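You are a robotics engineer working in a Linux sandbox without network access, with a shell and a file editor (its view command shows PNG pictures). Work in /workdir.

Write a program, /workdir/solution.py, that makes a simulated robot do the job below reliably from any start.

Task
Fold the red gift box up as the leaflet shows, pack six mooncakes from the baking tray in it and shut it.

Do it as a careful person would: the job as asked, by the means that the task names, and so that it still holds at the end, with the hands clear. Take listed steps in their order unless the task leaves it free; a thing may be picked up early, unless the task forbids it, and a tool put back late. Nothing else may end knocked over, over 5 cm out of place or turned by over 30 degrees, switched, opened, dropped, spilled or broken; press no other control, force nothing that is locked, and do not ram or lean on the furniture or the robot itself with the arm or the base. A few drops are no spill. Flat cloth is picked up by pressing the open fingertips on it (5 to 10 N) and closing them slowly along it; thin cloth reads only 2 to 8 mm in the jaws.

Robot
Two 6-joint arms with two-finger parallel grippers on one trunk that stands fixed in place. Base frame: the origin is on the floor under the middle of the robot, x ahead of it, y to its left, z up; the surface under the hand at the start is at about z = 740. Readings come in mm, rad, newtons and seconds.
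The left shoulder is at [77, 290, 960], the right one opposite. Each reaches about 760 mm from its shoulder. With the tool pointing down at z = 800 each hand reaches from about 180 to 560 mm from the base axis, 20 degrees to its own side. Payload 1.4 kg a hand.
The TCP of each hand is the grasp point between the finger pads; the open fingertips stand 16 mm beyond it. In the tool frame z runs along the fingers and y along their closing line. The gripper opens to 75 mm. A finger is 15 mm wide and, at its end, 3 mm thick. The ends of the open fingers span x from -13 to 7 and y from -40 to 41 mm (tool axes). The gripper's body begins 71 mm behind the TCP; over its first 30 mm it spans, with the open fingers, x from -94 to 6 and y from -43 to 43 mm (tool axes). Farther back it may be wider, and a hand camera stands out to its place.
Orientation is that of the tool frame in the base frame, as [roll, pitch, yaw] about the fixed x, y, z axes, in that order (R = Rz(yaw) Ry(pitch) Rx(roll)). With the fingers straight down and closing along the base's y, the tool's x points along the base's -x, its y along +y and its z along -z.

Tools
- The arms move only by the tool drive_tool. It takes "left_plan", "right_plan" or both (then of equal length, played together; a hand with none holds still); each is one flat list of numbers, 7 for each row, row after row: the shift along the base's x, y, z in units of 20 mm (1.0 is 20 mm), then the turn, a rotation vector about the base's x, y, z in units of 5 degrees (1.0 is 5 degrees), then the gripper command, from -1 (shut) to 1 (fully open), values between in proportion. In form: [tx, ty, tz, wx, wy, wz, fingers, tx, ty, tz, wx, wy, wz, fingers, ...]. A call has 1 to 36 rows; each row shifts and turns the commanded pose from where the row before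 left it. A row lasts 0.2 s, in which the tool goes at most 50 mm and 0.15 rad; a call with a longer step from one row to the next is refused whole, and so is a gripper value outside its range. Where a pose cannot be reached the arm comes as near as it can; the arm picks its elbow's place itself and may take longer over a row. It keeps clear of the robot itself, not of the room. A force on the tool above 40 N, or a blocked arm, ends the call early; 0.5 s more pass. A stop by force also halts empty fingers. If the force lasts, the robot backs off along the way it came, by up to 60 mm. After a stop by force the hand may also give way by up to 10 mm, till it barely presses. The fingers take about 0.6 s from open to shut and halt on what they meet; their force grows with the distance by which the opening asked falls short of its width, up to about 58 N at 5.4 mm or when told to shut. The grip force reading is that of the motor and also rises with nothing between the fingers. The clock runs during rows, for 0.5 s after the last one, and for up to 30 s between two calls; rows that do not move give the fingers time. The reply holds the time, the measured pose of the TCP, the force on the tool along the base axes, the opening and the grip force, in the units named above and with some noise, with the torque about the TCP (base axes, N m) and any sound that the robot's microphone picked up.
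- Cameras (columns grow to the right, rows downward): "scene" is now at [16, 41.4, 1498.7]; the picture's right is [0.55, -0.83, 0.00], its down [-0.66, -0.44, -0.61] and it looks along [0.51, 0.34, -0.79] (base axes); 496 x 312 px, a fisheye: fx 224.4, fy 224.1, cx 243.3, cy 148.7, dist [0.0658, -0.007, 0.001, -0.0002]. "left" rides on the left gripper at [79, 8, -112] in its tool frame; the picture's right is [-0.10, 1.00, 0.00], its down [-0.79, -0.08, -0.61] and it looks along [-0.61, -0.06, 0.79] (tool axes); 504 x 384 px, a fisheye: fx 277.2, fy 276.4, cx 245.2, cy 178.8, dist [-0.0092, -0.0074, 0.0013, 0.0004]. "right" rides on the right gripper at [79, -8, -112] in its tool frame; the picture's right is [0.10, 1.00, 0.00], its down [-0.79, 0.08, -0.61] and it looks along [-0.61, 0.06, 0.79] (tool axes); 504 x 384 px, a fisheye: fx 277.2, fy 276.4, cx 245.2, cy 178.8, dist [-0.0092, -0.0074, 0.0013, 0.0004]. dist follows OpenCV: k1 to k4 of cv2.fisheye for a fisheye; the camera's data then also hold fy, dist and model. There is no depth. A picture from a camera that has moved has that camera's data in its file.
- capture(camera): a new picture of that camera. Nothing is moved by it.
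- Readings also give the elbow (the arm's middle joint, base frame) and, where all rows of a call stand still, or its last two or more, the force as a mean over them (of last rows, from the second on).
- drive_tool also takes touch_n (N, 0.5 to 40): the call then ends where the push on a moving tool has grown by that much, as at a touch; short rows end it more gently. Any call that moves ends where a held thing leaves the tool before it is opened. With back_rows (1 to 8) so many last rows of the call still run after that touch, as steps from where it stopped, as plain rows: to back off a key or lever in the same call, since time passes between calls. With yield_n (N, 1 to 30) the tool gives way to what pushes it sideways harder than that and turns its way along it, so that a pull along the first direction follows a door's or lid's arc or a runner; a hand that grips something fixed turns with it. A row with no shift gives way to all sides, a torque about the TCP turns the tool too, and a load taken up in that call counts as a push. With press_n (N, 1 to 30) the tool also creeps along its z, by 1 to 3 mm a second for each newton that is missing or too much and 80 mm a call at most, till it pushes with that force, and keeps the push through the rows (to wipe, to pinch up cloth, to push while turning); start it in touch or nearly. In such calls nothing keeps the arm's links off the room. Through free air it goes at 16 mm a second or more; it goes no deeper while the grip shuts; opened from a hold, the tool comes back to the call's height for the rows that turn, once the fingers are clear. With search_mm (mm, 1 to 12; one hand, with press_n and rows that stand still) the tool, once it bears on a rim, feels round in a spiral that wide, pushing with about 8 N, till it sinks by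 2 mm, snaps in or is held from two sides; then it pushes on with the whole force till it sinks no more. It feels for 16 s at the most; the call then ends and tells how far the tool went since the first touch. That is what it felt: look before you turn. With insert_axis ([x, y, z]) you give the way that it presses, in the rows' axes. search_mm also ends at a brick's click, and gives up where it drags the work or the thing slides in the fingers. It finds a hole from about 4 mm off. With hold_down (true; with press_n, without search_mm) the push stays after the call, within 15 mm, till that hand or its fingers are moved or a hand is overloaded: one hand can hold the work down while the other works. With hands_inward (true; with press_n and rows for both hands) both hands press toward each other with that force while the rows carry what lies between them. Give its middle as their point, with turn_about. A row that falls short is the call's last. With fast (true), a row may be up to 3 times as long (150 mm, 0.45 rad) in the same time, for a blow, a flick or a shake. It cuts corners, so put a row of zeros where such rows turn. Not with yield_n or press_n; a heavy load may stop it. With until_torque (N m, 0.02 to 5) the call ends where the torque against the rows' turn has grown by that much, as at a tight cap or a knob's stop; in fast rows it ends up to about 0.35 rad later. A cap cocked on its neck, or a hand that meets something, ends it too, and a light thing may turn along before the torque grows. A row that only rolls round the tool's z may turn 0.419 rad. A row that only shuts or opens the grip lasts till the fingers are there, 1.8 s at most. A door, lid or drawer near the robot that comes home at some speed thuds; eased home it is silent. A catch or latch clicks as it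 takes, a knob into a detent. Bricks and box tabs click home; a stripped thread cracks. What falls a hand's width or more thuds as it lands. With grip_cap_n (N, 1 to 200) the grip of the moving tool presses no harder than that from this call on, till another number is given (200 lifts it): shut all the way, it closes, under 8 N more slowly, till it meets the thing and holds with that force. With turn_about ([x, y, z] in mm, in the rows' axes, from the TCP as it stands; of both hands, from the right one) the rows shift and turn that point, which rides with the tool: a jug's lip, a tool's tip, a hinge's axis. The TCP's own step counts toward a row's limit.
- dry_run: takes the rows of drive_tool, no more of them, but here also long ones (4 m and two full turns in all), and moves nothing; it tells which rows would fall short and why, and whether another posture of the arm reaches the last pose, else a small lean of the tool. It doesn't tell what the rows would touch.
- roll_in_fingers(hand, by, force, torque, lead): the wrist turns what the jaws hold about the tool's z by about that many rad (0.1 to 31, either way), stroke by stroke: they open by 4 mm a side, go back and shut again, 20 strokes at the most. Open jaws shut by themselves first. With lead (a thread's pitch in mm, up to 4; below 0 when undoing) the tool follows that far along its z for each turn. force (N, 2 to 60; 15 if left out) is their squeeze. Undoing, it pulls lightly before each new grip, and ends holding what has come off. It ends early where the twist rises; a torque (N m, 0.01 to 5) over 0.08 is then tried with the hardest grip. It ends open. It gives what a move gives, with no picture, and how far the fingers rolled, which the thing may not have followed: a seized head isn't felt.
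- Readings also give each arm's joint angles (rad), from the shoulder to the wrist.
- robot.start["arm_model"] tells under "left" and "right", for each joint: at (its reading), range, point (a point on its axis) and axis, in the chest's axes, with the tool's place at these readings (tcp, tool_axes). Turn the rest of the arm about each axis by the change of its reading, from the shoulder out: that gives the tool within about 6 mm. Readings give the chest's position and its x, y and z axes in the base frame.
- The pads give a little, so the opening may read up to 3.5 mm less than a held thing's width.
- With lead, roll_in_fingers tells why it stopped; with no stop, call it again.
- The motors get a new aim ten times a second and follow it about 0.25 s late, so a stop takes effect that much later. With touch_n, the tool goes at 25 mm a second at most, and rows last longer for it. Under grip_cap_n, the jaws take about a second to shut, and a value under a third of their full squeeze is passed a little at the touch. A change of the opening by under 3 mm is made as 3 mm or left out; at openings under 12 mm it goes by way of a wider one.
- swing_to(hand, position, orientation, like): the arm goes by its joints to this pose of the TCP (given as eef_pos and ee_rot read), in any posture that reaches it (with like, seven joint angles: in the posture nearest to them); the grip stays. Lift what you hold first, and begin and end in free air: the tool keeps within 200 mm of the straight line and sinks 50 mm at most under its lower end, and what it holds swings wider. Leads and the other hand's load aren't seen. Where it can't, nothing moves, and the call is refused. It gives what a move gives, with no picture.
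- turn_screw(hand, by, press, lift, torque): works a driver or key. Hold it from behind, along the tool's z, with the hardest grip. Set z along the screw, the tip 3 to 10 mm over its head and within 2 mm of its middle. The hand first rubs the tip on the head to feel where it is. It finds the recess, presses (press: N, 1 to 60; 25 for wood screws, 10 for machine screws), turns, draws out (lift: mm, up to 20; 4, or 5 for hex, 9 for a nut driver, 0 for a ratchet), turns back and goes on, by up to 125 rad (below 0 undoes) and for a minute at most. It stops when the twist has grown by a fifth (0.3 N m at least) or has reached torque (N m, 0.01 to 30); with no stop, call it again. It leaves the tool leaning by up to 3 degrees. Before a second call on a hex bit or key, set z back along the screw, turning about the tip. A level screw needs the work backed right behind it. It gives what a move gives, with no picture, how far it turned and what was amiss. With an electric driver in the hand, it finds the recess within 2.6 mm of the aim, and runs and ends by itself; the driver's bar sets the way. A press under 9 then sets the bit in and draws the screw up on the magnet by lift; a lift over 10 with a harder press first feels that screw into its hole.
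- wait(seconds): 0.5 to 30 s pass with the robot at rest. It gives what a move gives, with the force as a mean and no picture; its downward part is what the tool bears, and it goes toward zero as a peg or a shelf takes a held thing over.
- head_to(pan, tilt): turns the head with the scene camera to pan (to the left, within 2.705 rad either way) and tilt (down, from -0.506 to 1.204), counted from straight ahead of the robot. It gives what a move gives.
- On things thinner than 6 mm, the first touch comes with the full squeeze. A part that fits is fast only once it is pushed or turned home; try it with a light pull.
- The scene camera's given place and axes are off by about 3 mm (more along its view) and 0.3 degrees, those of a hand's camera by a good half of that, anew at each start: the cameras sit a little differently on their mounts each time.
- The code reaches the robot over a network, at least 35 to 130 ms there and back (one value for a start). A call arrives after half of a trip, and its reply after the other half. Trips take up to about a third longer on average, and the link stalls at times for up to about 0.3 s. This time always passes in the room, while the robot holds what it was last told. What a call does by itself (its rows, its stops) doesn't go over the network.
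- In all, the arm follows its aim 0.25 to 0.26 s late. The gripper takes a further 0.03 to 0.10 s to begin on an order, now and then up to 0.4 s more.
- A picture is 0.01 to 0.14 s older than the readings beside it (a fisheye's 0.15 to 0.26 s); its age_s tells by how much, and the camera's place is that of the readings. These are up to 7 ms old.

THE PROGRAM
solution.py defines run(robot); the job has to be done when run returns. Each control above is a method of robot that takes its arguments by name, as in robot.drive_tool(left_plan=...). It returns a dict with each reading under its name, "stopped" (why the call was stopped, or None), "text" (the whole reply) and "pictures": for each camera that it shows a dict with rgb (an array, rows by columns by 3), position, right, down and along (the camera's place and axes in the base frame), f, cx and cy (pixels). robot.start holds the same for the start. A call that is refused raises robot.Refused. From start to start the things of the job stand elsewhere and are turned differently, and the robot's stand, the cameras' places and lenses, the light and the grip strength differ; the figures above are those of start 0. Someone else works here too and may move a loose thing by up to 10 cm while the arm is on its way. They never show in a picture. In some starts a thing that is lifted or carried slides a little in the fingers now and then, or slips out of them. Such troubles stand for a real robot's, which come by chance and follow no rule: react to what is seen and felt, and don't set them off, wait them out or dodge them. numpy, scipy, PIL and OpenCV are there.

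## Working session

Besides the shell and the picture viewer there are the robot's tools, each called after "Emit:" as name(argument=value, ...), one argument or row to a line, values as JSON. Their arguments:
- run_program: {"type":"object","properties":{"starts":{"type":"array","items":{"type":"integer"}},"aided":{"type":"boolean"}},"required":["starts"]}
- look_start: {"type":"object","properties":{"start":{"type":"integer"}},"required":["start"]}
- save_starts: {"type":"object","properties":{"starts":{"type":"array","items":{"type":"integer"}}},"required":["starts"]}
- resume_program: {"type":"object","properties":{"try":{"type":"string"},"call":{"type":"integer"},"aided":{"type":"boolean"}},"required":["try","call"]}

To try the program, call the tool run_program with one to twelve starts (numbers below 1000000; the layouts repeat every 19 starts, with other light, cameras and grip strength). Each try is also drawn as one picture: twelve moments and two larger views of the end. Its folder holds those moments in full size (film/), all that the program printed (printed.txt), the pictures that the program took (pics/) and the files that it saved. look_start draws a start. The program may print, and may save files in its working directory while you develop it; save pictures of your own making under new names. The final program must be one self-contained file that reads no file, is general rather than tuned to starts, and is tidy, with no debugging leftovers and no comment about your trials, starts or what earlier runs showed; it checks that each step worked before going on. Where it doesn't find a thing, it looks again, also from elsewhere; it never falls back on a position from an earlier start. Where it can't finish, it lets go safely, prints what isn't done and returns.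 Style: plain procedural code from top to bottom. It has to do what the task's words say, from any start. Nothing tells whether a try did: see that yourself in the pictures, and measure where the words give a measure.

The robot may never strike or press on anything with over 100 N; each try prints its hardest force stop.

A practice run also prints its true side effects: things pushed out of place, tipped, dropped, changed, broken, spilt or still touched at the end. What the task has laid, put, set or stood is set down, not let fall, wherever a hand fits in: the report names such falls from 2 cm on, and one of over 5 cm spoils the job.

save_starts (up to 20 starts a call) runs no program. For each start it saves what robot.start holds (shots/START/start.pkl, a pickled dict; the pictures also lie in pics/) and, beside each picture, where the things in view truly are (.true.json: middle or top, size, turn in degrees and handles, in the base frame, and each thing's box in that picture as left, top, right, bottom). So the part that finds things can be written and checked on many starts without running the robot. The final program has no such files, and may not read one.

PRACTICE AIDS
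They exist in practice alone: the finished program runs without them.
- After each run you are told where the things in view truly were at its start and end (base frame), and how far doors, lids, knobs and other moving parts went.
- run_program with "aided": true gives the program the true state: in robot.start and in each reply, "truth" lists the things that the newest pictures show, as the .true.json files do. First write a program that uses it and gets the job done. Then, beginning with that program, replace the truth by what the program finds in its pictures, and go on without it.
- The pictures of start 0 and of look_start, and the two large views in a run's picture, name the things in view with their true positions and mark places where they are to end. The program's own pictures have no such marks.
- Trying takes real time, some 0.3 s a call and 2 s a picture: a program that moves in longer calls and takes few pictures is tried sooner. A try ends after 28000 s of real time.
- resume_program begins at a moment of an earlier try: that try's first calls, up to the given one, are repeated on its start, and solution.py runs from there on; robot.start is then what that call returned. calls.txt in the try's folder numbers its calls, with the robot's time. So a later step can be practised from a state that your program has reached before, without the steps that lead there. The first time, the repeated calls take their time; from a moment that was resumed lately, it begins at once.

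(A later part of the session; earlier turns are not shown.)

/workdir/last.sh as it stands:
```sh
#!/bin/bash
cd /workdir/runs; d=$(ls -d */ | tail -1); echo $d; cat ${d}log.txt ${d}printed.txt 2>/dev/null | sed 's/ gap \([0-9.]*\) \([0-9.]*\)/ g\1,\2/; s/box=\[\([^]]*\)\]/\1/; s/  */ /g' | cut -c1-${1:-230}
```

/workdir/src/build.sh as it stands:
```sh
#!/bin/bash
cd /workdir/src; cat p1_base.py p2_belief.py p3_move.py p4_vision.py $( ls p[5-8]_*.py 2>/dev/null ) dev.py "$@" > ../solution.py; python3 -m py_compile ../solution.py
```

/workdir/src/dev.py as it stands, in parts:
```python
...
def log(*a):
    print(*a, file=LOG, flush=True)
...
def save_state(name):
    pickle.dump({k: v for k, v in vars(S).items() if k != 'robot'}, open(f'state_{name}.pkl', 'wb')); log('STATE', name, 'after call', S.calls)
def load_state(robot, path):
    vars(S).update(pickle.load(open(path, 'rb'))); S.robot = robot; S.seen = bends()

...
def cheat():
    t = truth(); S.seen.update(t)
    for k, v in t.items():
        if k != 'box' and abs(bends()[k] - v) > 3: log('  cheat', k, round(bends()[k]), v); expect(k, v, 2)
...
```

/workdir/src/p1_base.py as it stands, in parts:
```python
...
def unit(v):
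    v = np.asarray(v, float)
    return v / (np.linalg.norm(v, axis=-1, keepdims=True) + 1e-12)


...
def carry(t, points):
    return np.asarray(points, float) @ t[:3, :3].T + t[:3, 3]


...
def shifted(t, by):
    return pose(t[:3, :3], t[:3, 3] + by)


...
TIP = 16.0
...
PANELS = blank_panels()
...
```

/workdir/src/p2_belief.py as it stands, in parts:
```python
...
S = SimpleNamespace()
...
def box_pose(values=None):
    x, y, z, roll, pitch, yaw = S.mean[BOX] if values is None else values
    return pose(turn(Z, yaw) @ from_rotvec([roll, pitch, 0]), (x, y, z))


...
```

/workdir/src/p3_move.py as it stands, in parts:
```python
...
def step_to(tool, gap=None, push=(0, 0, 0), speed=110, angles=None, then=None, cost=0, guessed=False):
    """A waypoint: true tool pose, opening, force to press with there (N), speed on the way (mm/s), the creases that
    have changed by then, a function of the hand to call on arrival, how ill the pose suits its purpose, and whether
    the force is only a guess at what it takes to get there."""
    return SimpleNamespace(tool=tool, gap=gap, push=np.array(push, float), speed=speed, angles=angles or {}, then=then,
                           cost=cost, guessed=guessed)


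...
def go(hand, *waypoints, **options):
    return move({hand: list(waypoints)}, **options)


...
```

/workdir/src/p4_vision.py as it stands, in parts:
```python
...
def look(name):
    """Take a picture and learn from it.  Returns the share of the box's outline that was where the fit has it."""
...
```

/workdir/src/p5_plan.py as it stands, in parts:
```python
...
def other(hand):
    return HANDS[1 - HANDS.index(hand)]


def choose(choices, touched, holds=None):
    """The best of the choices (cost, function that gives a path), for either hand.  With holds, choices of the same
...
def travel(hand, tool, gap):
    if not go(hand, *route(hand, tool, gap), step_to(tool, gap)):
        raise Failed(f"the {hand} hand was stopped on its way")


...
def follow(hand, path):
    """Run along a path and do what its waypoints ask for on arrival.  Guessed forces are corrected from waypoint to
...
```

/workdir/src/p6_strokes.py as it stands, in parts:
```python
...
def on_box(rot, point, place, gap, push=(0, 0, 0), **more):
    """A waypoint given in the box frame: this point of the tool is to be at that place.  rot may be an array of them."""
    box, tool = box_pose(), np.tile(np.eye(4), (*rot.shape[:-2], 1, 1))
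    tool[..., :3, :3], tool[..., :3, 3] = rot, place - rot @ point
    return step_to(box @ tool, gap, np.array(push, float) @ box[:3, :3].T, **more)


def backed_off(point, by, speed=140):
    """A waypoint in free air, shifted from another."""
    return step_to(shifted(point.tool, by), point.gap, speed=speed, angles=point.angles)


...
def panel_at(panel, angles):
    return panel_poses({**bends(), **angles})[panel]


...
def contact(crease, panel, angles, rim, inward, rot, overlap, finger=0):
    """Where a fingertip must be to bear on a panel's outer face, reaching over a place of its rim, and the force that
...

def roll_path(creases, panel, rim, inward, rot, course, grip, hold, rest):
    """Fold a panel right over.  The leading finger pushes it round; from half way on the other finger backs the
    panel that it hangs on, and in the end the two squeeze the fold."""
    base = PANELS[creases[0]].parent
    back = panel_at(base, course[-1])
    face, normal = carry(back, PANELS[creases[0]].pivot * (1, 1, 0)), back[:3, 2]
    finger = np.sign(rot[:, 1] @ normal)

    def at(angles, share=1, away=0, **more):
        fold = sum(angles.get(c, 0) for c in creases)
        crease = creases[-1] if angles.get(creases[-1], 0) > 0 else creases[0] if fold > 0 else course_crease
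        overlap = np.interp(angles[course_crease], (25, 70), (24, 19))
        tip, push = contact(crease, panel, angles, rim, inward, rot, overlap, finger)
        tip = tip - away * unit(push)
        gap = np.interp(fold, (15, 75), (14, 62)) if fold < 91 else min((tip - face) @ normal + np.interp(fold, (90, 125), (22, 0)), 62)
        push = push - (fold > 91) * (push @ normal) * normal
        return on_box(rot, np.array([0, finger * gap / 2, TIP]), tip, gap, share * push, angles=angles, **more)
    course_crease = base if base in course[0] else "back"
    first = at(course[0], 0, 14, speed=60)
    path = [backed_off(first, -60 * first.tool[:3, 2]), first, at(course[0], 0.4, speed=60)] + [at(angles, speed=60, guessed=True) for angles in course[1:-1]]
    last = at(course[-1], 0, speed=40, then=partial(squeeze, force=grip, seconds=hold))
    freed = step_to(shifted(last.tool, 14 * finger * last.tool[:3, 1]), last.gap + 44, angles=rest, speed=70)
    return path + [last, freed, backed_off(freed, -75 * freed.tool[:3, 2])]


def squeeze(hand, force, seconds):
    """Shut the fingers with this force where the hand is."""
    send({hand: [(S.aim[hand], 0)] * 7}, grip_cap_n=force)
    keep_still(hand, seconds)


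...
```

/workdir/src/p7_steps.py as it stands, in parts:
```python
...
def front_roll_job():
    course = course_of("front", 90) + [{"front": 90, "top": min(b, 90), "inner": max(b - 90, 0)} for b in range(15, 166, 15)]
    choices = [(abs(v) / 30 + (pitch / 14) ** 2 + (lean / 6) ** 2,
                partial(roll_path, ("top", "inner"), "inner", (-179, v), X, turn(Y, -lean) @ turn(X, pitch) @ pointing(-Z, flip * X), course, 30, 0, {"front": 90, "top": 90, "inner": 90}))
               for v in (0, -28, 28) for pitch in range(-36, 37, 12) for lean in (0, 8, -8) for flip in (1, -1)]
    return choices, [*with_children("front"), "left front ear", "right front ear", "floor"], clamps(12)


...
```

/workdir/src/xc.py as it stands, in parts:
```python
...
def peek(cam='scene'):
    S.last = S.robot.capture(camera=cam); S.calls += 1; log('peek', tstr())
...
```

```bash
cd /workdir/src; python3 - <<'EOF'
s=open('p6_strokes.py').read()
a=s.index('def roll_path('); b=s.index('def squeeze(')
s=s[:a]+'''def roll_path(creases, panel, rim, inward, rot, course, grip, hold, rest, deep=0):
    """Fold a panel right over.  The leading finger pushes it round; from half way on the other finger stands behind
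    the panel that it hangs on, and in the end the two squeeze the fold: once, or a second time this much deeper."""
    base = PANELS[creases[0]].parent
    back = panel_at(base, course[-1])
    face, normal = carry(back, PANELS[creases[0]].pivot * (1, 1, 0)), back[:3, 2]
    finger = np.sign(rot[:, 1] @ normal)

    def at(angles, share=1, away=0, **more):
        fold = sum(angles.get(c, 0) for c in creases)
        crease = creases[-1] if angles.get(creases[-1], 0) > 0 else creases[0] if fold > 0 else course_crease
        overlap = np.interp(angles[course_crease], (25, 70), (24, 19))
        tip, push = contact(crease, panel, angles, rim, inward, rot, overlap, finger)
        tip = tip - away * unit(push)
        gap = np.interp(fold, (15, 75), (14, 62)) if fold < 91 else min((tip - face) @ normal + np.interp(fold, (90, 125), (22, 12)), 62)
        return on_box(rot, np.array([0, finger * gap / 2, TIP]), tip, gap, share * push, angles=angles, **more)

    def astride(depth, gap, push=0, **more):
        down = -np.cross(normal, back[:3, :3] @ PANELS[creases[0]].axis)
        place = carry(back, np.r_[rim, 0]) 
        place = place + down * ((face - place) @ down + depth) + normal * (5 if len(creases) > 1 else 3)
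        return on_box(rot, TIP * Z, place, gap, push * down, **more)
    course_crease = base if base in course[0] else "back"
    first = at(course[0], 0, 14, speed=60)
    path = [backed_off(first, -60 * first.tool[:3, 2]), first, at(course[0], 0.4, speed=60)]
    path += [at(angles, speed=60, guessed=True) for angles in course[1:]]
    path[-1].then = partial(squeeze, force=grip, seconds=hold)
    path[-1].guessed = False
    return path, astride


'''+s[b:]
open('/workdir/tmp/p6_draft.py','w').write(s)
EOF
cat > x9.py <<'EOF'
@guarded
def run(robot):
    load_state(robot, '/workdir/runs/057_start2/state_fl.pkl')
    choices, touched, hc = front_roll_job()
    cost, hand, stroke, hold = choose(choices, ("table", *touched), hc)
    travel(other(hand), hold()[0].tool, hold()[0].gap); look(other(hand)); holding = hold(); follow(other(hand), holding); cheat()
    travel(hand, stroke()[0].tool, stroke()[0].gap); look(hand)
    path = stroke()
    n = next(i for i, p in enumerate(path) if p.angles.get('inner') == 30)
    path[n].gap += 8; path[n].tool = shifted(path[n].tool, -4 * box_pose()[:3, 0])
    follow(hand, path[:n + 1]); cheat(); save_state('rolled')
    S.calls = S.calls
    p = path[n + 2]; g = S.goal[hand]
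    go(hand, step_to(shifted(g.tool, -3 * Z), g.gap, g.push * 1.2))
    squeeze(hand, 25, 0); log(S.last['text'][-300:]); save_state('sq1')
    squeeze(hand, 200, 1); log(S.last['text'][-300:]); save_state('sq2')
    peek()
EOF
./build.sh xc.py x9.py
```

```text
(no output)
```

Emit:
resume_program(
  try="057_start2",
  call=130,
  aided=true,
)

```text
start 2: the program ran to its end; ended at 388 s after 24 calls; force stops 0; side effects: giftbox front is still touched; giftbox inner is still touched; giftbox left side is still touched; picture: runs/060_start2/film.png
truly, at the start (base frame, mm): red gift box middle [438.0, 181.0, 741.0], turned -72.0 degrees; mooncake middle [402.0, -154.0, 756.0], turned 135.0 degrees; red gift box inside top [439.0, 182.0, 743.0], turned -72.0 degrees; mooncake middle [322.0, -145.0, 756.0], turned 101.0 degrees; mooncake middle [410.0, -74.0, 756.0], turned 118.0 degrees; mooncake middle [330.0, -66.0, 756.0], turned 84.0 degrees; mooncake middle [489.0, -82.0, 756.0], turned 152.0 degrees; mooncake middle [481.0, -162.0, 756.0], turned 169.0 degrees; baking tray middle [406.0, -114.0, 746.0], turned -96.0 degrees; red gift box inner wall middle [289.0, 133.0, 741.0], turned to -0.0 degrees (shut 90.0, open 0.0); red gift box wall top middle [315.0, 142.0, 741.0], turned to -0.0 degrees (shut 90.0, open 0.0); red gift box front wall middle [341.0, 150.0, 741.0], turned to -0.0 degrees (shut 90.0, open 0.0); red gift box right front ear middle [379.0, 30.0, 741.0], turned to -0.0 degrees (shut 90.0, open 0.0); red gift box left front ear middle [302.0, 270.0, 741.0], turned to -0.0 degrees (shut 90.0, open 0.0); red gift box right side middle [476.0, 61.0, 741.0], turned to 0.0 degrees (shut 90.0, open 0.0); yellow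 t-shirt middle [616.0, -312.0, 752.0], its own corners (two of the hem, then the upper outer ends) [[491.0, -241.0, 742.0], [504.0, -238.0, 752.0], [592.0, -322.0, 756.0], [597.0, -338.0, 745.0]], the middle of its top edge [518.0, -383.0, 749.0], 25% lying open
truly, at the end (base frame, mm): red gift box middle [438.0, 179.0, 741.0], turned -73.0 degrees; red gift box inside top [440.0, 179.0, 743.0], turned -73.0 degrees; mooncake middle [410.0, -74.0, 756.0], turned 118.0 degrees; mooncake middle [330.0, -66.0, 756.0], turned 84.0 degrees; mooncake middle [489.0, -82.0, 756.0], turned 152.0 degrees; mooncake middle [481.0, -162.0, 756.0], turned 169.0 degrees; red gift box left side middle [408.0, 275.0, 766.0], turned to 91.2 degrees (shut 90.0, open 0.0); red gift box wall top middle [369.0, 157.0, 790.0], turned to 97.3 degrees (shut 90.0, open 0.0); red gift box front wall middle [365.0, 156.0, 766.0], turned to 90.4 degrees (shut 90.0, open 0.0); red gift box inner wall middle [381.0, 161.0, 767.0], turned to 59.5 degrees (shut 90.0, open 0.0); red gift box right front ear middle [390.0, 89.0, 766.0], turned to 91.1 degrees (shut 90.0, open 0.0); red gift box left front ear middle [348.0, 226.0, 765.0], turned to 91.8 degrees (shut 90.0, open 0.0); red gift box left back ear middle [487.0, 271.0, 765.0], turned to 88.7 degrees (shut 90.0, open 0.0); red gift box right side middle [468.0, 82.0, 766.0], turned to 90.8 degrees (shut 90.0, open 0.0); red gift box back wall middle [535.0, 209.0, 741.0], turned to 0.0 degrees (shut 90.0, open 0.0); red gift box right back ear middle [565.0, 112.0, 766.0], turned to -1.9 degrees (shut 90.0, open 0.0)
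truly, parts that move: red gift box inner wall turns from 90 (shut) to 0 (open) degrees: -0 at the start, -0 to 59.5 on the way, 59.5 at the end; red gift box wall top turns from 90 (shut) to 0 (open) degrees: -0 at the start, -0 to 98.6 on the way, 97.3 at the end; red gift box front wall turns from 90 (shut) to 0 (open) degrees: -0 at the start, -0 to 91.1 on the way, 90.4 at the end; red gift box right front ear turns from 90 (shut) to 0 (open) degrees: -0 at the start, -0 to 98.8 on the way, 91.1 at the end; red gift box left front ear turns from 90 (shut) to 0 (open) degrees: -0 at the start, -0 to 105.6 on the way, 91.8 at the end; red gift box right side turns from 90 (shut) to 0 (open) degrees: 0 at the start, 0 to 90.9 on the way, 90.8 at the end; red gift box left side turns from 90 (shut) to 0 (open) degrees: 73.3 at the start, 73.3 to 91.4 on the way, 91.2 at the end; red gift box left back ear turns from 90 (shut) to 0 (open) degrees: 88.7 at the start, 88.7 to 88.7 on the way, 88.7 at the end
```

```bash
cd /workdir; ./last.sh 260 | sed 's/ | [0-9]* [0-9]* [0-9]* [0-9]* 0 / | /' | awk '/^ gain/{printf " %s",$2;next}{printf "\n%s",$0}' | tail -28; tail -5 runs/060_start2/calls.txt | cut -c1-200
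```

```text
#148 t=378 r tip [-63.2 -22.3 43.5] e [ 3.1 5.7 -3.1] [90, 90, 15] F [-2.3 -0.3 5.5] g48.9,0.2 | ls=91 top=97 inner=13 front=91 rfe=94 rs=91  0.83
#149 t=379 r tip [-62.3 -21.9 41. ] e [4.3 6.1 1.8] [90, 90, 30] F [-0.1 -0.2 6. ] g44.9,0.0 | ls=91 top=98 inner=17 front=91 rfe=94 rs=91  0.88
 cheat top 0 97.6
 cheat inner 0 17.1
 cheat front 31 90.6
 cheat right side 83 90.8
STATE rolled after call 149
#150 t=380 r tip [-62.9 -22.2 39. ] e [3.8 5.8 2.7] [] F [-0.1 1.5 6.3] g44.9,0.0 | ls=91 
#151 t=384 r tip [-67. -22.6 37.6] e [-0.4 5.4 1.3] [] F [-2.3 -0.4 6.1] g14.7,22.3 | ls=91 inner=58 rfe=92 lfe=92 
angles: [0.895, 1.107, 0.0, 0.873, 0.918, 1.229, -0.902]
right_elbow: [220.0, -100.0, 1078.2]
right joints allow a turn about the tool's z of: [2.967, -1.047]
chest position: [-0.0, 0.1, 959.9]
chest axes: [[1.0, 0.0, 0.0002], [0.0, 1.0, 0.0001], [-0.0002, -0.0001, 1.0]]
head pan, tilt: [0.353, 1.1]
STATE sq1 after call 151
#152 t=386 r tip [-67.1 -22.8 37.5] e [-0.4 5.2 1.2] [] F [1.8 2.2 8.1] g14.1,60.0 | ls=91 inner=59 rfe=92 lfe=92 
wait 438 179 741 17 0 ls=91 inner=60 rfe=91 lfe=92
, 0.14]
right_finger_gap: 13.9
right_grip_force: 59.9
right_joint angles: [0.895, 1.103, 0.0, 0.878, 0.913, 1.23, -0.904]
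right_elbow: [220.2, -100.0, 1079.1]
chest position: [-0.0, 0.1, 959.9]
chest axes: [[1.0, 0.0, 0.0003], [0.0, 1.0, 0.0001], [-0.0003, -0.0001, 1.0]]
head pan, tilt: [0.353, 1.1]
STATE sq2 after call 153
peek 438 179 741 17 0 ls=91 inner=60 rfe=91 lfe=92 rbe=-2150 380.1 s drive_tool
151 384.2 s drive_tool
152 386.2 s drive_tool
153 387.9 s wait
154 388.1 s capture
```

```bash
cd /workdir/src; wc -l *.py; cat p1_base.py p2_belief.py p3_move.py
```

```text
   62 dev.py
  233 p1_base.py
  106 p2_belief.py
  136 p3_move.py
  271 p4_vision.py
  237 p5_plan.py
  275 p6_strokes.py
  113 p7_steps.py
   29 x1.py
   20 x10.py
   30 x11.py
   14 x2.py
   23 x3.py
   11 x4.py
   27 x5.py
   14 x6.py
   23 x7.py
   16 x8.py
   17 x9.py
   48 xc.py
 1705 total
"""Fold the red gift box, pack six mooncakes from the tray in it and shut it.

Lengths are in mm.  The box frame has its origin on the table under the middle of the box's
floor, u (x) toward the lid, v (y) to the left and z up.  Poses are 4 x 4 matrices.
"""
from functools import partial
from itertools import repeat
from types import SimpleNamespace

import cv2
import numpy as np
from scipy.ndimage import gaussian_filter, map_coordinates
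from scipy.spatial.transform import Rotation

HANDS = ("left", "right")
TABLE = 740.0
X, Y, Z = np.eye(3)


class Failed(Exception):
    """A step did not work out and cannot be repaired."""


# ---------------------------------------------------------------- geometry

def unit(v):
    v = np.asarray(v, float)
    return v / (np.linalg.norm(v, axis=-1, keepdims=True) + 1e-12)


def turn(axis, degrees):
    """Rotation matrix about a unit axis."""
    x, y, z = axis
    k = np.array([[0, -z, y], [z, 0, -x], [-y, x, 0]])
    a = np.radians(degrees)
    return np.eye(3) + np.sin(a) * k + (1 - np.cos(a)) * k @ k


def from_rotvec(w):
    """Rotation matrix of a rotation vector given in degrees."""
    return turn(unit(w), np.linalg.norm(w))


def to_rotvec(rot):
    """Rotation vector of a matrix, in degrees."""
    s = np.array([rot[2, 1] - rot[1, 2], rot[0, 2] - rot[2, 0], rot[1, 0] - rot[0, 1]]) / 2
    c = (np.trace(rot) - 1) / 2
    if c < -0.9:
        return Rotation.from_matrix(rot).as_rotvec(degrees=True)
    return unit(s) * np.degrees(np.arctan2(np.linalg.norm(s), c))


def pose(rot=np.eye(3), place=(0, 0, 0)):
    t = np.eye(4)
    t[:3, :3], t[:3, 3] = rot, place
    return t


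def inverse(t):
    return pose(t[:3, :3].T, -t[:3, :3].T @ t[:3, 3])


def carry(t, points):
    return np.asarray(points, float) @ t[:3, :3].T + t[:3, 3]


def about(point, axis, degrees):
    """The motion that turns about the line through a point."""
    rot = turn(axis, degrees)
    return pose(rot, point - rot @ point)


def shifted(t, by):
    return pose(t[:3, :3], t[:3, 3] + by)


def nudged(t, step):
    """Shift a pose by step[:3] and turn it about its own origin by step[3:]."""
    return pose(from_rotvec(step[3:]) @ t[:3, :3], t[:3, 3] + step[:3])


def difference(a, b):
    """The step that nudges pose b into pose a."""
    return np.r_[a[:3, 3] - b[:3, 3], to_rotvec(a[:3, :3] @ b[:3, :3].T)]


# ---------------------------------------------------------------- the arms

JOINTS = [0, 1, 3, 4, 5, 6]
TIP = 16.0
DOWN = np.diag([-1.0, 1.0, -1.0])
SHOULDER, UPPER_ARM, FOREARM, CRANK, WRIST, HAND, HAND_SIDE = 20.0, 264.0, 245.0, 60.0, 74.0, 166.3, 44.0


def arm_from(hand, model, chest):
    """An arm with all its joints at zero: a point and the axis of each joint, and the tool's pose."""
    s = 1 if hand == "left" else -1
    base = np.array([*model["point"][0][:2], model["point"][1][2]]) + chest
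    links = [0 * X, SHOULDER * X, UPPER_ARM * Z, FOREARM * Z - CRANK * X, WRIST * Z, 0 * X]
    points = base + np.cumsum(links, 0)
    return SimpleNamespace(side=s, base=base, range=np.degrees(model["range"])[JOINTS], points=points,
                           axes=np.array([-s * Z, Y, Y, Y, -s * X, Y]),
                           tool=pose(turn(X, 90 * s), points[5] + (HAND_SIDE, -s * HAND, 0)))


def chain(arm, q):
    """Tool pose, and a point and the axis of each joint, at joint angles q (degrees)."""
    rot, shift = np.eye(3), np.zeros(3)
    points, axes = np.empty((6, 3)), np.empty((6, 3))
    for i in range(6):
        points[i], axes[i] = rot @ arm.points[i] + shift, rot @ arm.axes[i]
        rot = rot @ turn(arm.axes[i], q[i])
        shift = points[i] - rot @ arm.points[i]
    return pose(rot, shift) @ arm.tool, points, axes


def joints_for(arm, tool):
    """Joint angles for a tool pose or an array of them.  They may lie outside the joints' ranges."""
    x, z = tool[..., :3, 0], tool[..., :3, 2]
    wrist = tool[..., :3, 3] - HAND * z - HAND_SIDE * x - arm.base
    out = unit(wrist * (1, 1, 0))
    pitch = np.arctan2((z * out).sum(-1), z[..., 2]) % (2 * np.pi)
    swing = np.arccos(np.clip(-arm.side * (z * np.cross(Z, out)).sum(-1), -1, 1))
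    up = np.cos(pitch)[..., None] * out - np.sin(pitch)[..., None] * Z
    roll = np.arctan2(-arm.side * (np.cross(up, x) * z).sum(-1), (up * x).sum(-1))
    ahead, high = (wrist * out).sum(-1) - SHOULDER - WRIST * np.sin(pitch), wrist[..., 2] - WRIST * np.cos(pitch)
    fore = np.hypot(FOREARM, CRANK)
    c = (ahead ** 2 + high ** 2 - UPPER_ARM ** 2 - fore ** 2) / (2 * UPPER_ARM * fore)
    bend = np.arccos(np.clip(c, -1, 1)) - np.maximum(c - 1, 0)
    shoulder = np.arctan2(ahead, high) - np.arctan2(fore * np.sin(bend), UPPER_ARM + fore * np.cos(bend))
    elbow = bend + np.arctan2(CRANK, FOREARM)
    pan = -arm.side * np.arctan2(out[..., 1], out[..., 0])
    return np.degrees(np.stack([pan, shoulder, elbow, pitch - shoulder - elbow, swing, roll], -1))


def slack(arm, q):
    """By how many degrees the joints stay off their stops, and the elbow off a stretched arm."""
    low = np.maximum(arm.range[:, 0], (-180, -180, 25, -180, 10, -180))
    high = np.minimum(arm.range[:, 1], (180, 180, 180, 180, 170, 180))
    return np.minimum(q - low, high - q).min(-1)


def weight_on_joints(tool, points, axes):
    """Rough torque of the arm's own weight about each joint, N m."""
    centres = [(points[1] + points[2]) / 2, (points[2] + points[3]) / 2, points[4], (points[5] + tool[:3, 3]) / 2]
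    torque = np.zeros(6)
    for centre, mass, last in zip(centres, (1.4, 1.0, 0.8, 0.8), (2, 3, 4, 6)):
        arm = centre - points[:last]
        torque[:last] -= 9.81e-3 * mass * (axes[:last, 0] * arm[:, 1] - axes[:last, 1] * arm[:, 0])
    return torque


# What an arm's readings hide: joint offsets, sag, play, an offset of the tool, an offset of the
# whole arm, the seat of the camera, and a remainder that changes from pose to pose.
OFFSET, SAG, PLAY, TOOL, STAND, SEAT, REST = (slice(6 * i, 6 * i + 6) for i in range(7))
ARM_SPREAD = np.r_[1.2, 1, 1.5, 2, 1.2, 2,  0, 0.06, 0.12, 0.5, 0.5, 0.5,  [0.08] * 6,  3, 3, 4, 0.3, 0.3, 0.8,
                   3, 3, 3, 0.3, 0.5, 0.3,  1.5, 1.5, 1.5, 0.2, 0.2, 0.2,  0.7, 0.7, 0.5, 0.12, 0.12, 0.12]
ARM_USUAL = np.zeros(42)
ARM_USUAL[SAG] = 0, 0.06, 0.05, 0.5, 0.6, 0.6


def true_tool(arm, q, read, sense, hidden):
    """Where the tool really is when it reads so, its joints having last turned in this sense."""
    tool, points, axes = chain(arm, q)
    bent = chain(arm, q + hidden[OFFSET] + hidden[SAG] * weight_on_joints(tool, points, axes) + hidden[PLAY] * sense)[0]
    real = nudged(read, difference(bent, tool)) @ nudged(np.eye(4), hidden[TOOL])
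    middle = np.array([350, 130, TABLE])
    real = shifted(nudged(np.eye(4), hidden[STAND]) @ shifted(real, -middle), middle)
    return nudged(real, hidden[REST])


def gripper_parts(gap):
    """Convex pieces of the gripper in the tool frame: two fingers in two pieces each, body, wrist, camera."""
    def slab(x0, x1, y0, y1, z):
        return [(x, y, z) for x in (x0, x1) for y in (y0, y1)]
    parts = []
    for s in (1, -1):
        y = s * gap / 2
        knuckle = slab(-28, 6, y, y + s * 7, -13)
        parts.append(slab(-6, 6, y, y + s * 2, TIP) + knuckle)
        parts.append(knuckle + slab(-62, 6, y, y + s * 22, -50) + slab(-94, 6, y, y + s * 23, -70))
    parts.append(slab(-94, 6, -43, 43, -62) + slab(-94, 6, -43, 43, -95))
    parts.append(slab(-78, -10, -34, 34, -95) + slab(-78, -10, -34, 34, -200))
    parts.append(slab(64, 98, -22, 22, -100) + slab(64, 98, -22, 22, -135) + slab(-15, -10, -6, 6, -130))
    return [np.array(p, float) for p in parts]


# ---------------------------------------------------------------- the box

CARD = 3.0


def both_ways(half):
    return half + [(u, -v) for u, v in half[::-1]]


def blank_panels():
    """Each panel of the flat blank: its parent, a point and the axis of its crease, its outline."""
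    panels = {
        "floor": (None, (0, 0), Y, both_ways([(-76.5, 101.5), (76.5, 101.5)])),
        "front": ("floor", (-76.5, 0), Y, both_ways([(-125.5, 103), (-76.5, 103)])),
        "top": ("front", (-125.5, 0), Y, both_ways([(-132.4, 99), (-125.5, 99)])),
        "inner": ("top", (-132.4, 0), Y, both_ways([(-179, 38.5), (-182, 39.5), (-182, 71), (-179, 73), (-179, 96.3), (-132.4, 99)])),
        "back": ("floor", (76.5, 0), -Y, both_ways([(76.5, 102), (125.7, 102)])),
        "lid": ("back", (125.7, 0), -Y, both_ways([(125.7, 97), (270, 97)])),
        "flap": ("lid", (270, 0), -Y, both_ways([(270, 91.8), (311, 81)])),
    }
    for name, s in (("left", 1), ("right", -1)):
        sided = {
            "side": ("floor", (0, 101.5), s * X, [(-73.3, 101.5), (-73.3, 151.2), (73.3, 151.2), (73.3, 101.5)]),
            "front ear": (name + " side", (-73.3, 127), Y, [(-73.3, 105), (-132.3, 105), (-132.3, 139.5), (-110, 149.2), (-73.3, 149.2)]),
            "back ear": (name + " side", (73.3, 127), -Y, [(73.3, 105), (73.3, 149.2), (108, 149.2), (130.4, 139.5), (130.4, 105)]),
            "wing": ("lid", (198, 97), s * X, [(132.5, 97), (133.5, 102), (139.4, 110.7), (147.5, 120.2), (162, 130.4),
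                                               (178.7, 138.6), (247.4, 138.6), (263.5, 97)]),
        }
        for part, (parent, (u, v), axis, outline) in sided.items():
            panels[f"{name} {part}"] = (parent, (u, s * v), axis, [(a, s * b) for a, b in outline][::s])
    return {name: SimpleNamespace(parent=parent, pivot=np.array([*pivot, CARD / 2]), axis=axis, outline=np.array(outline, float))
            for name, (parent, pivot, axis, outline) in panels.items()}


PANELS = blank_panels()
CREASES = list(PANELS)[1:]


def panel_poses(angles):
    """For each panel, the motion from the flat blank to its place, with creases bent by these angles."""
    poses = {"floor": np.eye(4)}
    for name in CREASES:
        p = PANELS[name]
        poses[name] = poses[p.parent] @ about(p.pivot, p.axis, angles.get(name, 0.0))
    return poses


# ---------------------------------------------------------------- what the program knows

# One Gaussian belief holds the box's pose, its creases, the seat of the head's camera and what
# each arm's readings hide.  Every picture refines it.
BOX, BENDS, HEAD = slice(0, 6), slice(6, 20), slice(20, 26)
ARMS = {"left": slice(26, 68), "right": slice(68, 110)}
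SHAPE = ["x", "y", "z", "roll", "pitch", "yaw", *CREASES]
S = SimpleNamespace()
FLEX = 0.09


def begin(robot):
    S.robot, S.now = robot, robot.start
    S.arm = {h: arm_from(h, robot.start["arm_model"][h], np.array(robot.start["chest position"])) for h in HANDS}
    S.aim = {h: read_pose(h) for h in HANDS}
    S.gap = {h: S.now[h + "_finger_gap"] for h in HANDS}
    S.sense = {h: np.zeros(6) for h in HANDS}
    S.goal = {h: None for h in HANDS}
    S.blocks, S.things = {}, {}
    S.mean = np.r_[350, 150, TABLE, np.zeros(23), ARM_USUAL, ARM_USUAL]
    S.cov = np.diag(np.r_[100, 100, 0.05, 0.01, 0.01, 45, [0.3] * 14, 2.5, 2.5, 4, 0.3, 0.3, 0.3, ARM_SPREAD, ARM_SPREAD] ** 2)


def read_pose(hand):
    return pose(Rotation.from_euler("xyz", S.now[hand + "_ee_rot"]).as_matrix(), S.now[hand + "_eef_pos"])


def read_joints(hand):
    return joints_for(S.arm[hand], read_pose(hand))


def tool_pose(hand):
    """The true pose of the tool.  Under load the links flex by a share of what the joints give."""
    arm, q = S.arm[hand], read_joints(hand)
    strain = joints_for(arm, S.aim[hand]) - q
    strain -= np.clip(strain, -1, 1)
    flexed = nudged(read_pose(hand), difference(chain(arm, q - FLEX * strain)[0], chain(arm, q)[0]))
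    return true_tool(arm, q, flexed, S.sense[hand], S.mean[ARMS[hand]])


def box_pose(values=None):
    x, y, z, roll, pitch, yaw = S.mean[BOX] if values is None else values
    return pose(turn(Z, yaw) @ from_rotvec([roll, pitch, 0]), (x, y, z))


def bends():
    return dict(zip(CREASES, S.mean[BENDS]))


def forget(index, value, spread):
    """Replace one entry of the belief by a fresh guess."""
    S.cov[index, :] = S.cov[:, index] = 0
    S.mean[index], S.cov[index, index] = value, spread ** 2


def expect(name, value, spread):
    forget(SHAPE.index(name), value, spread)


def shape_with(changes):
    """The box's pose and creases as believed, but for these changes."""
    return np.array([changes.get(name, value) for name, value in zip(SHAPE, S.mean)])


def box_may_have_moved(by):
    for index, spread in ((0, by), (1, by), (5, by / 2.5)):
        S.cov[index, index] += spread ** 2


def take_reply(reply):
    """Note new readings.  The pose-dependent remainder of an arm's error fades as the arm moves."""
    before = {h: read_joints(h) for h in HANDS}
    S.now = reply
    for h in HANDS:
        moved = read_joints(h) - before[h]
        S.sense[h] = np.clip(S.sense[h] + moved / 0.3, -1, 1)
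        keep = np.exp(-np.linalg.norm(moved) / 40)
        rest = np.arange(110)[ARMS[h]][REST]
        S.mean[rest] *= keep
        S.cov[rest, :] *= keep
        S.cov[:, rest] *= keep
        S.cov[rest, rest] += (1 - keep ** 2) * ARM_SPREAD[REST] ** 2



def learn(error, spread):
    """Update the belief by one measurement: error() tells how far the belief is off it."""
    mean, now = S.mean, error()
    slope = np.zeros(len(mean))
    for i, step in enumerate(0.05 * np.eye(len(mean))):
        S.mean = mean + step
        slope[i] = (error() - now) / 0.05
    gain = S.cov @ slope / (slope @ S.cov @ slope + spread ** 2)
    S.mean, S.cov = mean - gain * now, S.cov - np.outer(gain, slope @ S.cov)


def fingertips(hand):
    """The true corners of both fingers' ends."""
    half = S.now[hand + "_finger_gap"] / 2
    return carry(tool_pose(hand), [(x, s * y, TIP) for x in (-6, 6) for s in (1, -1) for y in (half, half + 2)])


def rests_on(hand, level):
    """Learn from a hand whose lowest fingertip bears on something this high above the table."""
    learn(lambda: fingertips(hand)[:, 2].min() - TABLE - level, 0.8)

# ---------------------------------------------------------------- moving

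LAG = np.array([0.22, 0.72, 0.55, 0.6, 0.58, 0.45])      # degrees that friction holds each joint back
GIVE = np.array([0.72, 0.72, 0.72, 5.7, 5.7, 5.7])      # degrees that each joint yields per N m


def step_to(tool, gap=None, push=(0, 0, 0), speed=110, angles=None, then=None, cost=0, guessed=False):
    """A waypoint: true tool pose, opening, force to press with there (N), speed on the way (mm/s), the creases that
    have changed by then, a function of the hand to call on arrival, how ill the pose suits its purpose, and whether
    the force is only a guess at what it takes to get there."""
    return SimpleNamespace(tool=tool, gap=gap, push=np.array(push, float), speed=speed, angles=angles or {}, then=then,
                           cost=cost, guessed=guessed)


def joints_to_reach(hand, tool):
    """The joint readings at which the tool truly has this pose."""
    arm, hidden = S.arm[hand], S.mean[ARMS[hand]]
    q = joints_for(arm, tool)
    for _ in range(2):
        read = chain(arm, q)[0]
        q = joints_for(arm, nudged(tool, difference(read, true_tool(arm, q, read, S.sense[hand], hidden))))
    return q


def aim_for(hand, q, sense, push):
    """The pose to command so that the soft arm comes to rest at q, pressing with this force."""
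    arm = S.arm[hand]
    tool, points, axes = chain(arm, q)
    torque = np.cross(axes, carry(tool, TIP * Z) - points) @ push / 1000
    return within_range(arm, q + LAG * sense + (1 + FLEX) * GIVE * torque)


def within_range(arm, q):
    return chain(arm, np.clip(q, np.maximum(arm.range[:, 0] + 1.2, (-180, -180, 17, -180, -180, -180)), arm.range[:, 1] - 1.2))[0]


def rows_through(hand, waypoints, counts):
    """Commanded poses and openings, one for each row, along the waypoints."""
    last = S.goal[hand] or step_to(tool_pose(hand))
    q, sense, gap, rows = read_joints(hand), S.sense[hand].copy(), S.gap[hand], []
    for point, count in zip(waypoints, counts):
        step, gap_end = difference(point.tool, last.tool), gap if point.gap is None else point.gap
        for t in np.arange(1, count + 1) / count:
            before, q = q, joints_to_reach(hand, nudged(last.tool, t * step))
            if slack(S.arm[hand], q) < -6:
                raise Failed(f"the {hand} hand cannot reach {np.round(point.tool[:3, 3])} {q}")
            sense = np.clip(sense + (q - before) / 0.15, -1, 1)
            rows.append((aim_for(hand, q, sense, last.push + t * (point.push - last.push)), gap + t * (gap_end - gap)))
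        last, gap = point, gap_end
    return rows


def send(rows, **options):
    """Play rows of commanded poses and openings, given for one hand or both."""
    if all(sequence[-1][1] > 20 for sequence in rows.values()):
        options.setdefault("grip_cap_n", 200)
    steps = {}
    for hand, sequence in rows.items():
        poses = [S.aim[hand]] + [aim for aim, _ in sequence]
        steps[hand] = [difference(b, a) for a, b in zip(poses, poses[1:])]
    plans = {hand: [] for hand in rows}
    for i in range(len(next(iter(rows.values())))):
        pieces = int(max(max(np.linalg.norm(s[i][:3]) / 48, np.linalg.norm(s[i][3:]) / 8.3) for s in steps.values())) + 1
        for hand in rows:
            opening = np.clip(rows[hand][i][1] / 37.5 - 1, -1, 1)
            plans[hand] += [[*(steps[hand][i][:3] / 20 / pieces), *(steps[hand][i][3:] / 5 / pieces), opening]] * pieces
    for first in range(0, len(next(iter(plans.values()))), 36):
        reply = S.robot.drive_tool(**{h + "_plan": np.ravel(p[first:first + 36]).tolist() for h, p in plans.items()}, **options)
        take_reply(reply)
        if reply["stopped"] or "out of reach" in reply["text"]:
            for hand in HANDS if reply["stopped"] else rows:
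                S.aim[hand], S.goal[hand] = read_pose(hand), None
            trace("drive", reply, rows)
            return False
        if first + 36 < len(next(iter(plans.values()))): S.calls += 1
    for hand, sequence in rows.items():
        S.aim[hand], S.gap[hand] = sequence[-1]
    trace("drive", reply, rows)
    return True


def move(paths, **options):
    """Take one hand or both through their waypoints, in step with each other."""
    counts = []
    for i in range(len(next(iter(paths.values())))):
        need = 1
        for hand, path in paths.items():
            last = path[i - 1] if i else S.goal[hand] or step_to(tool_pose(hand))
            step = difference(path[i].tool, last.tool)
            gap = next((p.gap for p in path[:i][::-1] if p.gap is not None), S.gap[hand])
            squeeze = 0 if path[i].gap is None else abs(path[i].gap - gap)
            far = max(np.linalg.norm(step[:3]), 3.2 * np.linalg.norm(step[3:]), squeeze, 2 * np.linalg.norm(path[i].push - last.push))
            need = max(need, int(np.ceil(far / (0.2 * path[i].speed))))
        counts.append(need)
    rows = {hand: rows_through(hand, path, counts) for hand, path in paths.items()}
    for hand, path in paths.items():
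        S.goal[hand] = path[-1]
    return send(rows, **options)


def allowed(hand, path):
    """Ask the robot whether it would play a path, with the other arm where it is."""
    aims = [S.aim[hand]] + [aim for aim, _ in rows_through(hand, path, [1] * len(path))][:36]
    rows = [[*(difference(b, a) / (20, 20, 20, 5, 5, 5)), -1] for a, b in zip(aims, aims[1:])]
    text = S.robot.dry_run(**{hand + "_plan": np.ravel(rows).tolist()})["text"]
    S.calls += 1
    if "fall short" in text: log('DRY', text[:200])
    return "fall short" not in text


def go(hand, *waypoints, **options):
    return move({hand: list(waypoints)}, **options)


def settle(hand, tolerance=1.0, tries=4):
    """In free air: creep joint by joint until the tool is where it was sent."""
    arm, goal = S.arm[hand], S.goal[hand]
    for _ in range(tries):
        if np.linalg.norm(carry(tool_pose(hand), TIP * Z) - carry(goal.tool, TIP * Z)) < tolerance:
            return
        q = read_joints(hand)
        aimed = joints_for(arm, S.aim[hand])
        error = joints_to_reach(hand, goal.tool) - q
        lead = aimed - q
        against = np.maximum(0.7 * LAG - lead * np.sign(error), 0)
        ahead = aimed + np.where(np.abs(error) > 0.06, error + against * np.sign(error), 0)
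        send({hand: [(within_range(arm, ahead), S.gap[hand])] * 2})



def anchor(hand):
    """In free air: make the arm's aim known again after a call was cut short."""
    take_reply(S.robot.swing_to(hand=hand, position=list(S.now[hand + "_eef_pos"]), orientation=list(S.now[hand + "_ee_rot"]),
                                like=list(S.now[hand + "_joint angles"])))
    S.aim[hand], S.goal[hand] = read_pose(hand), None
```

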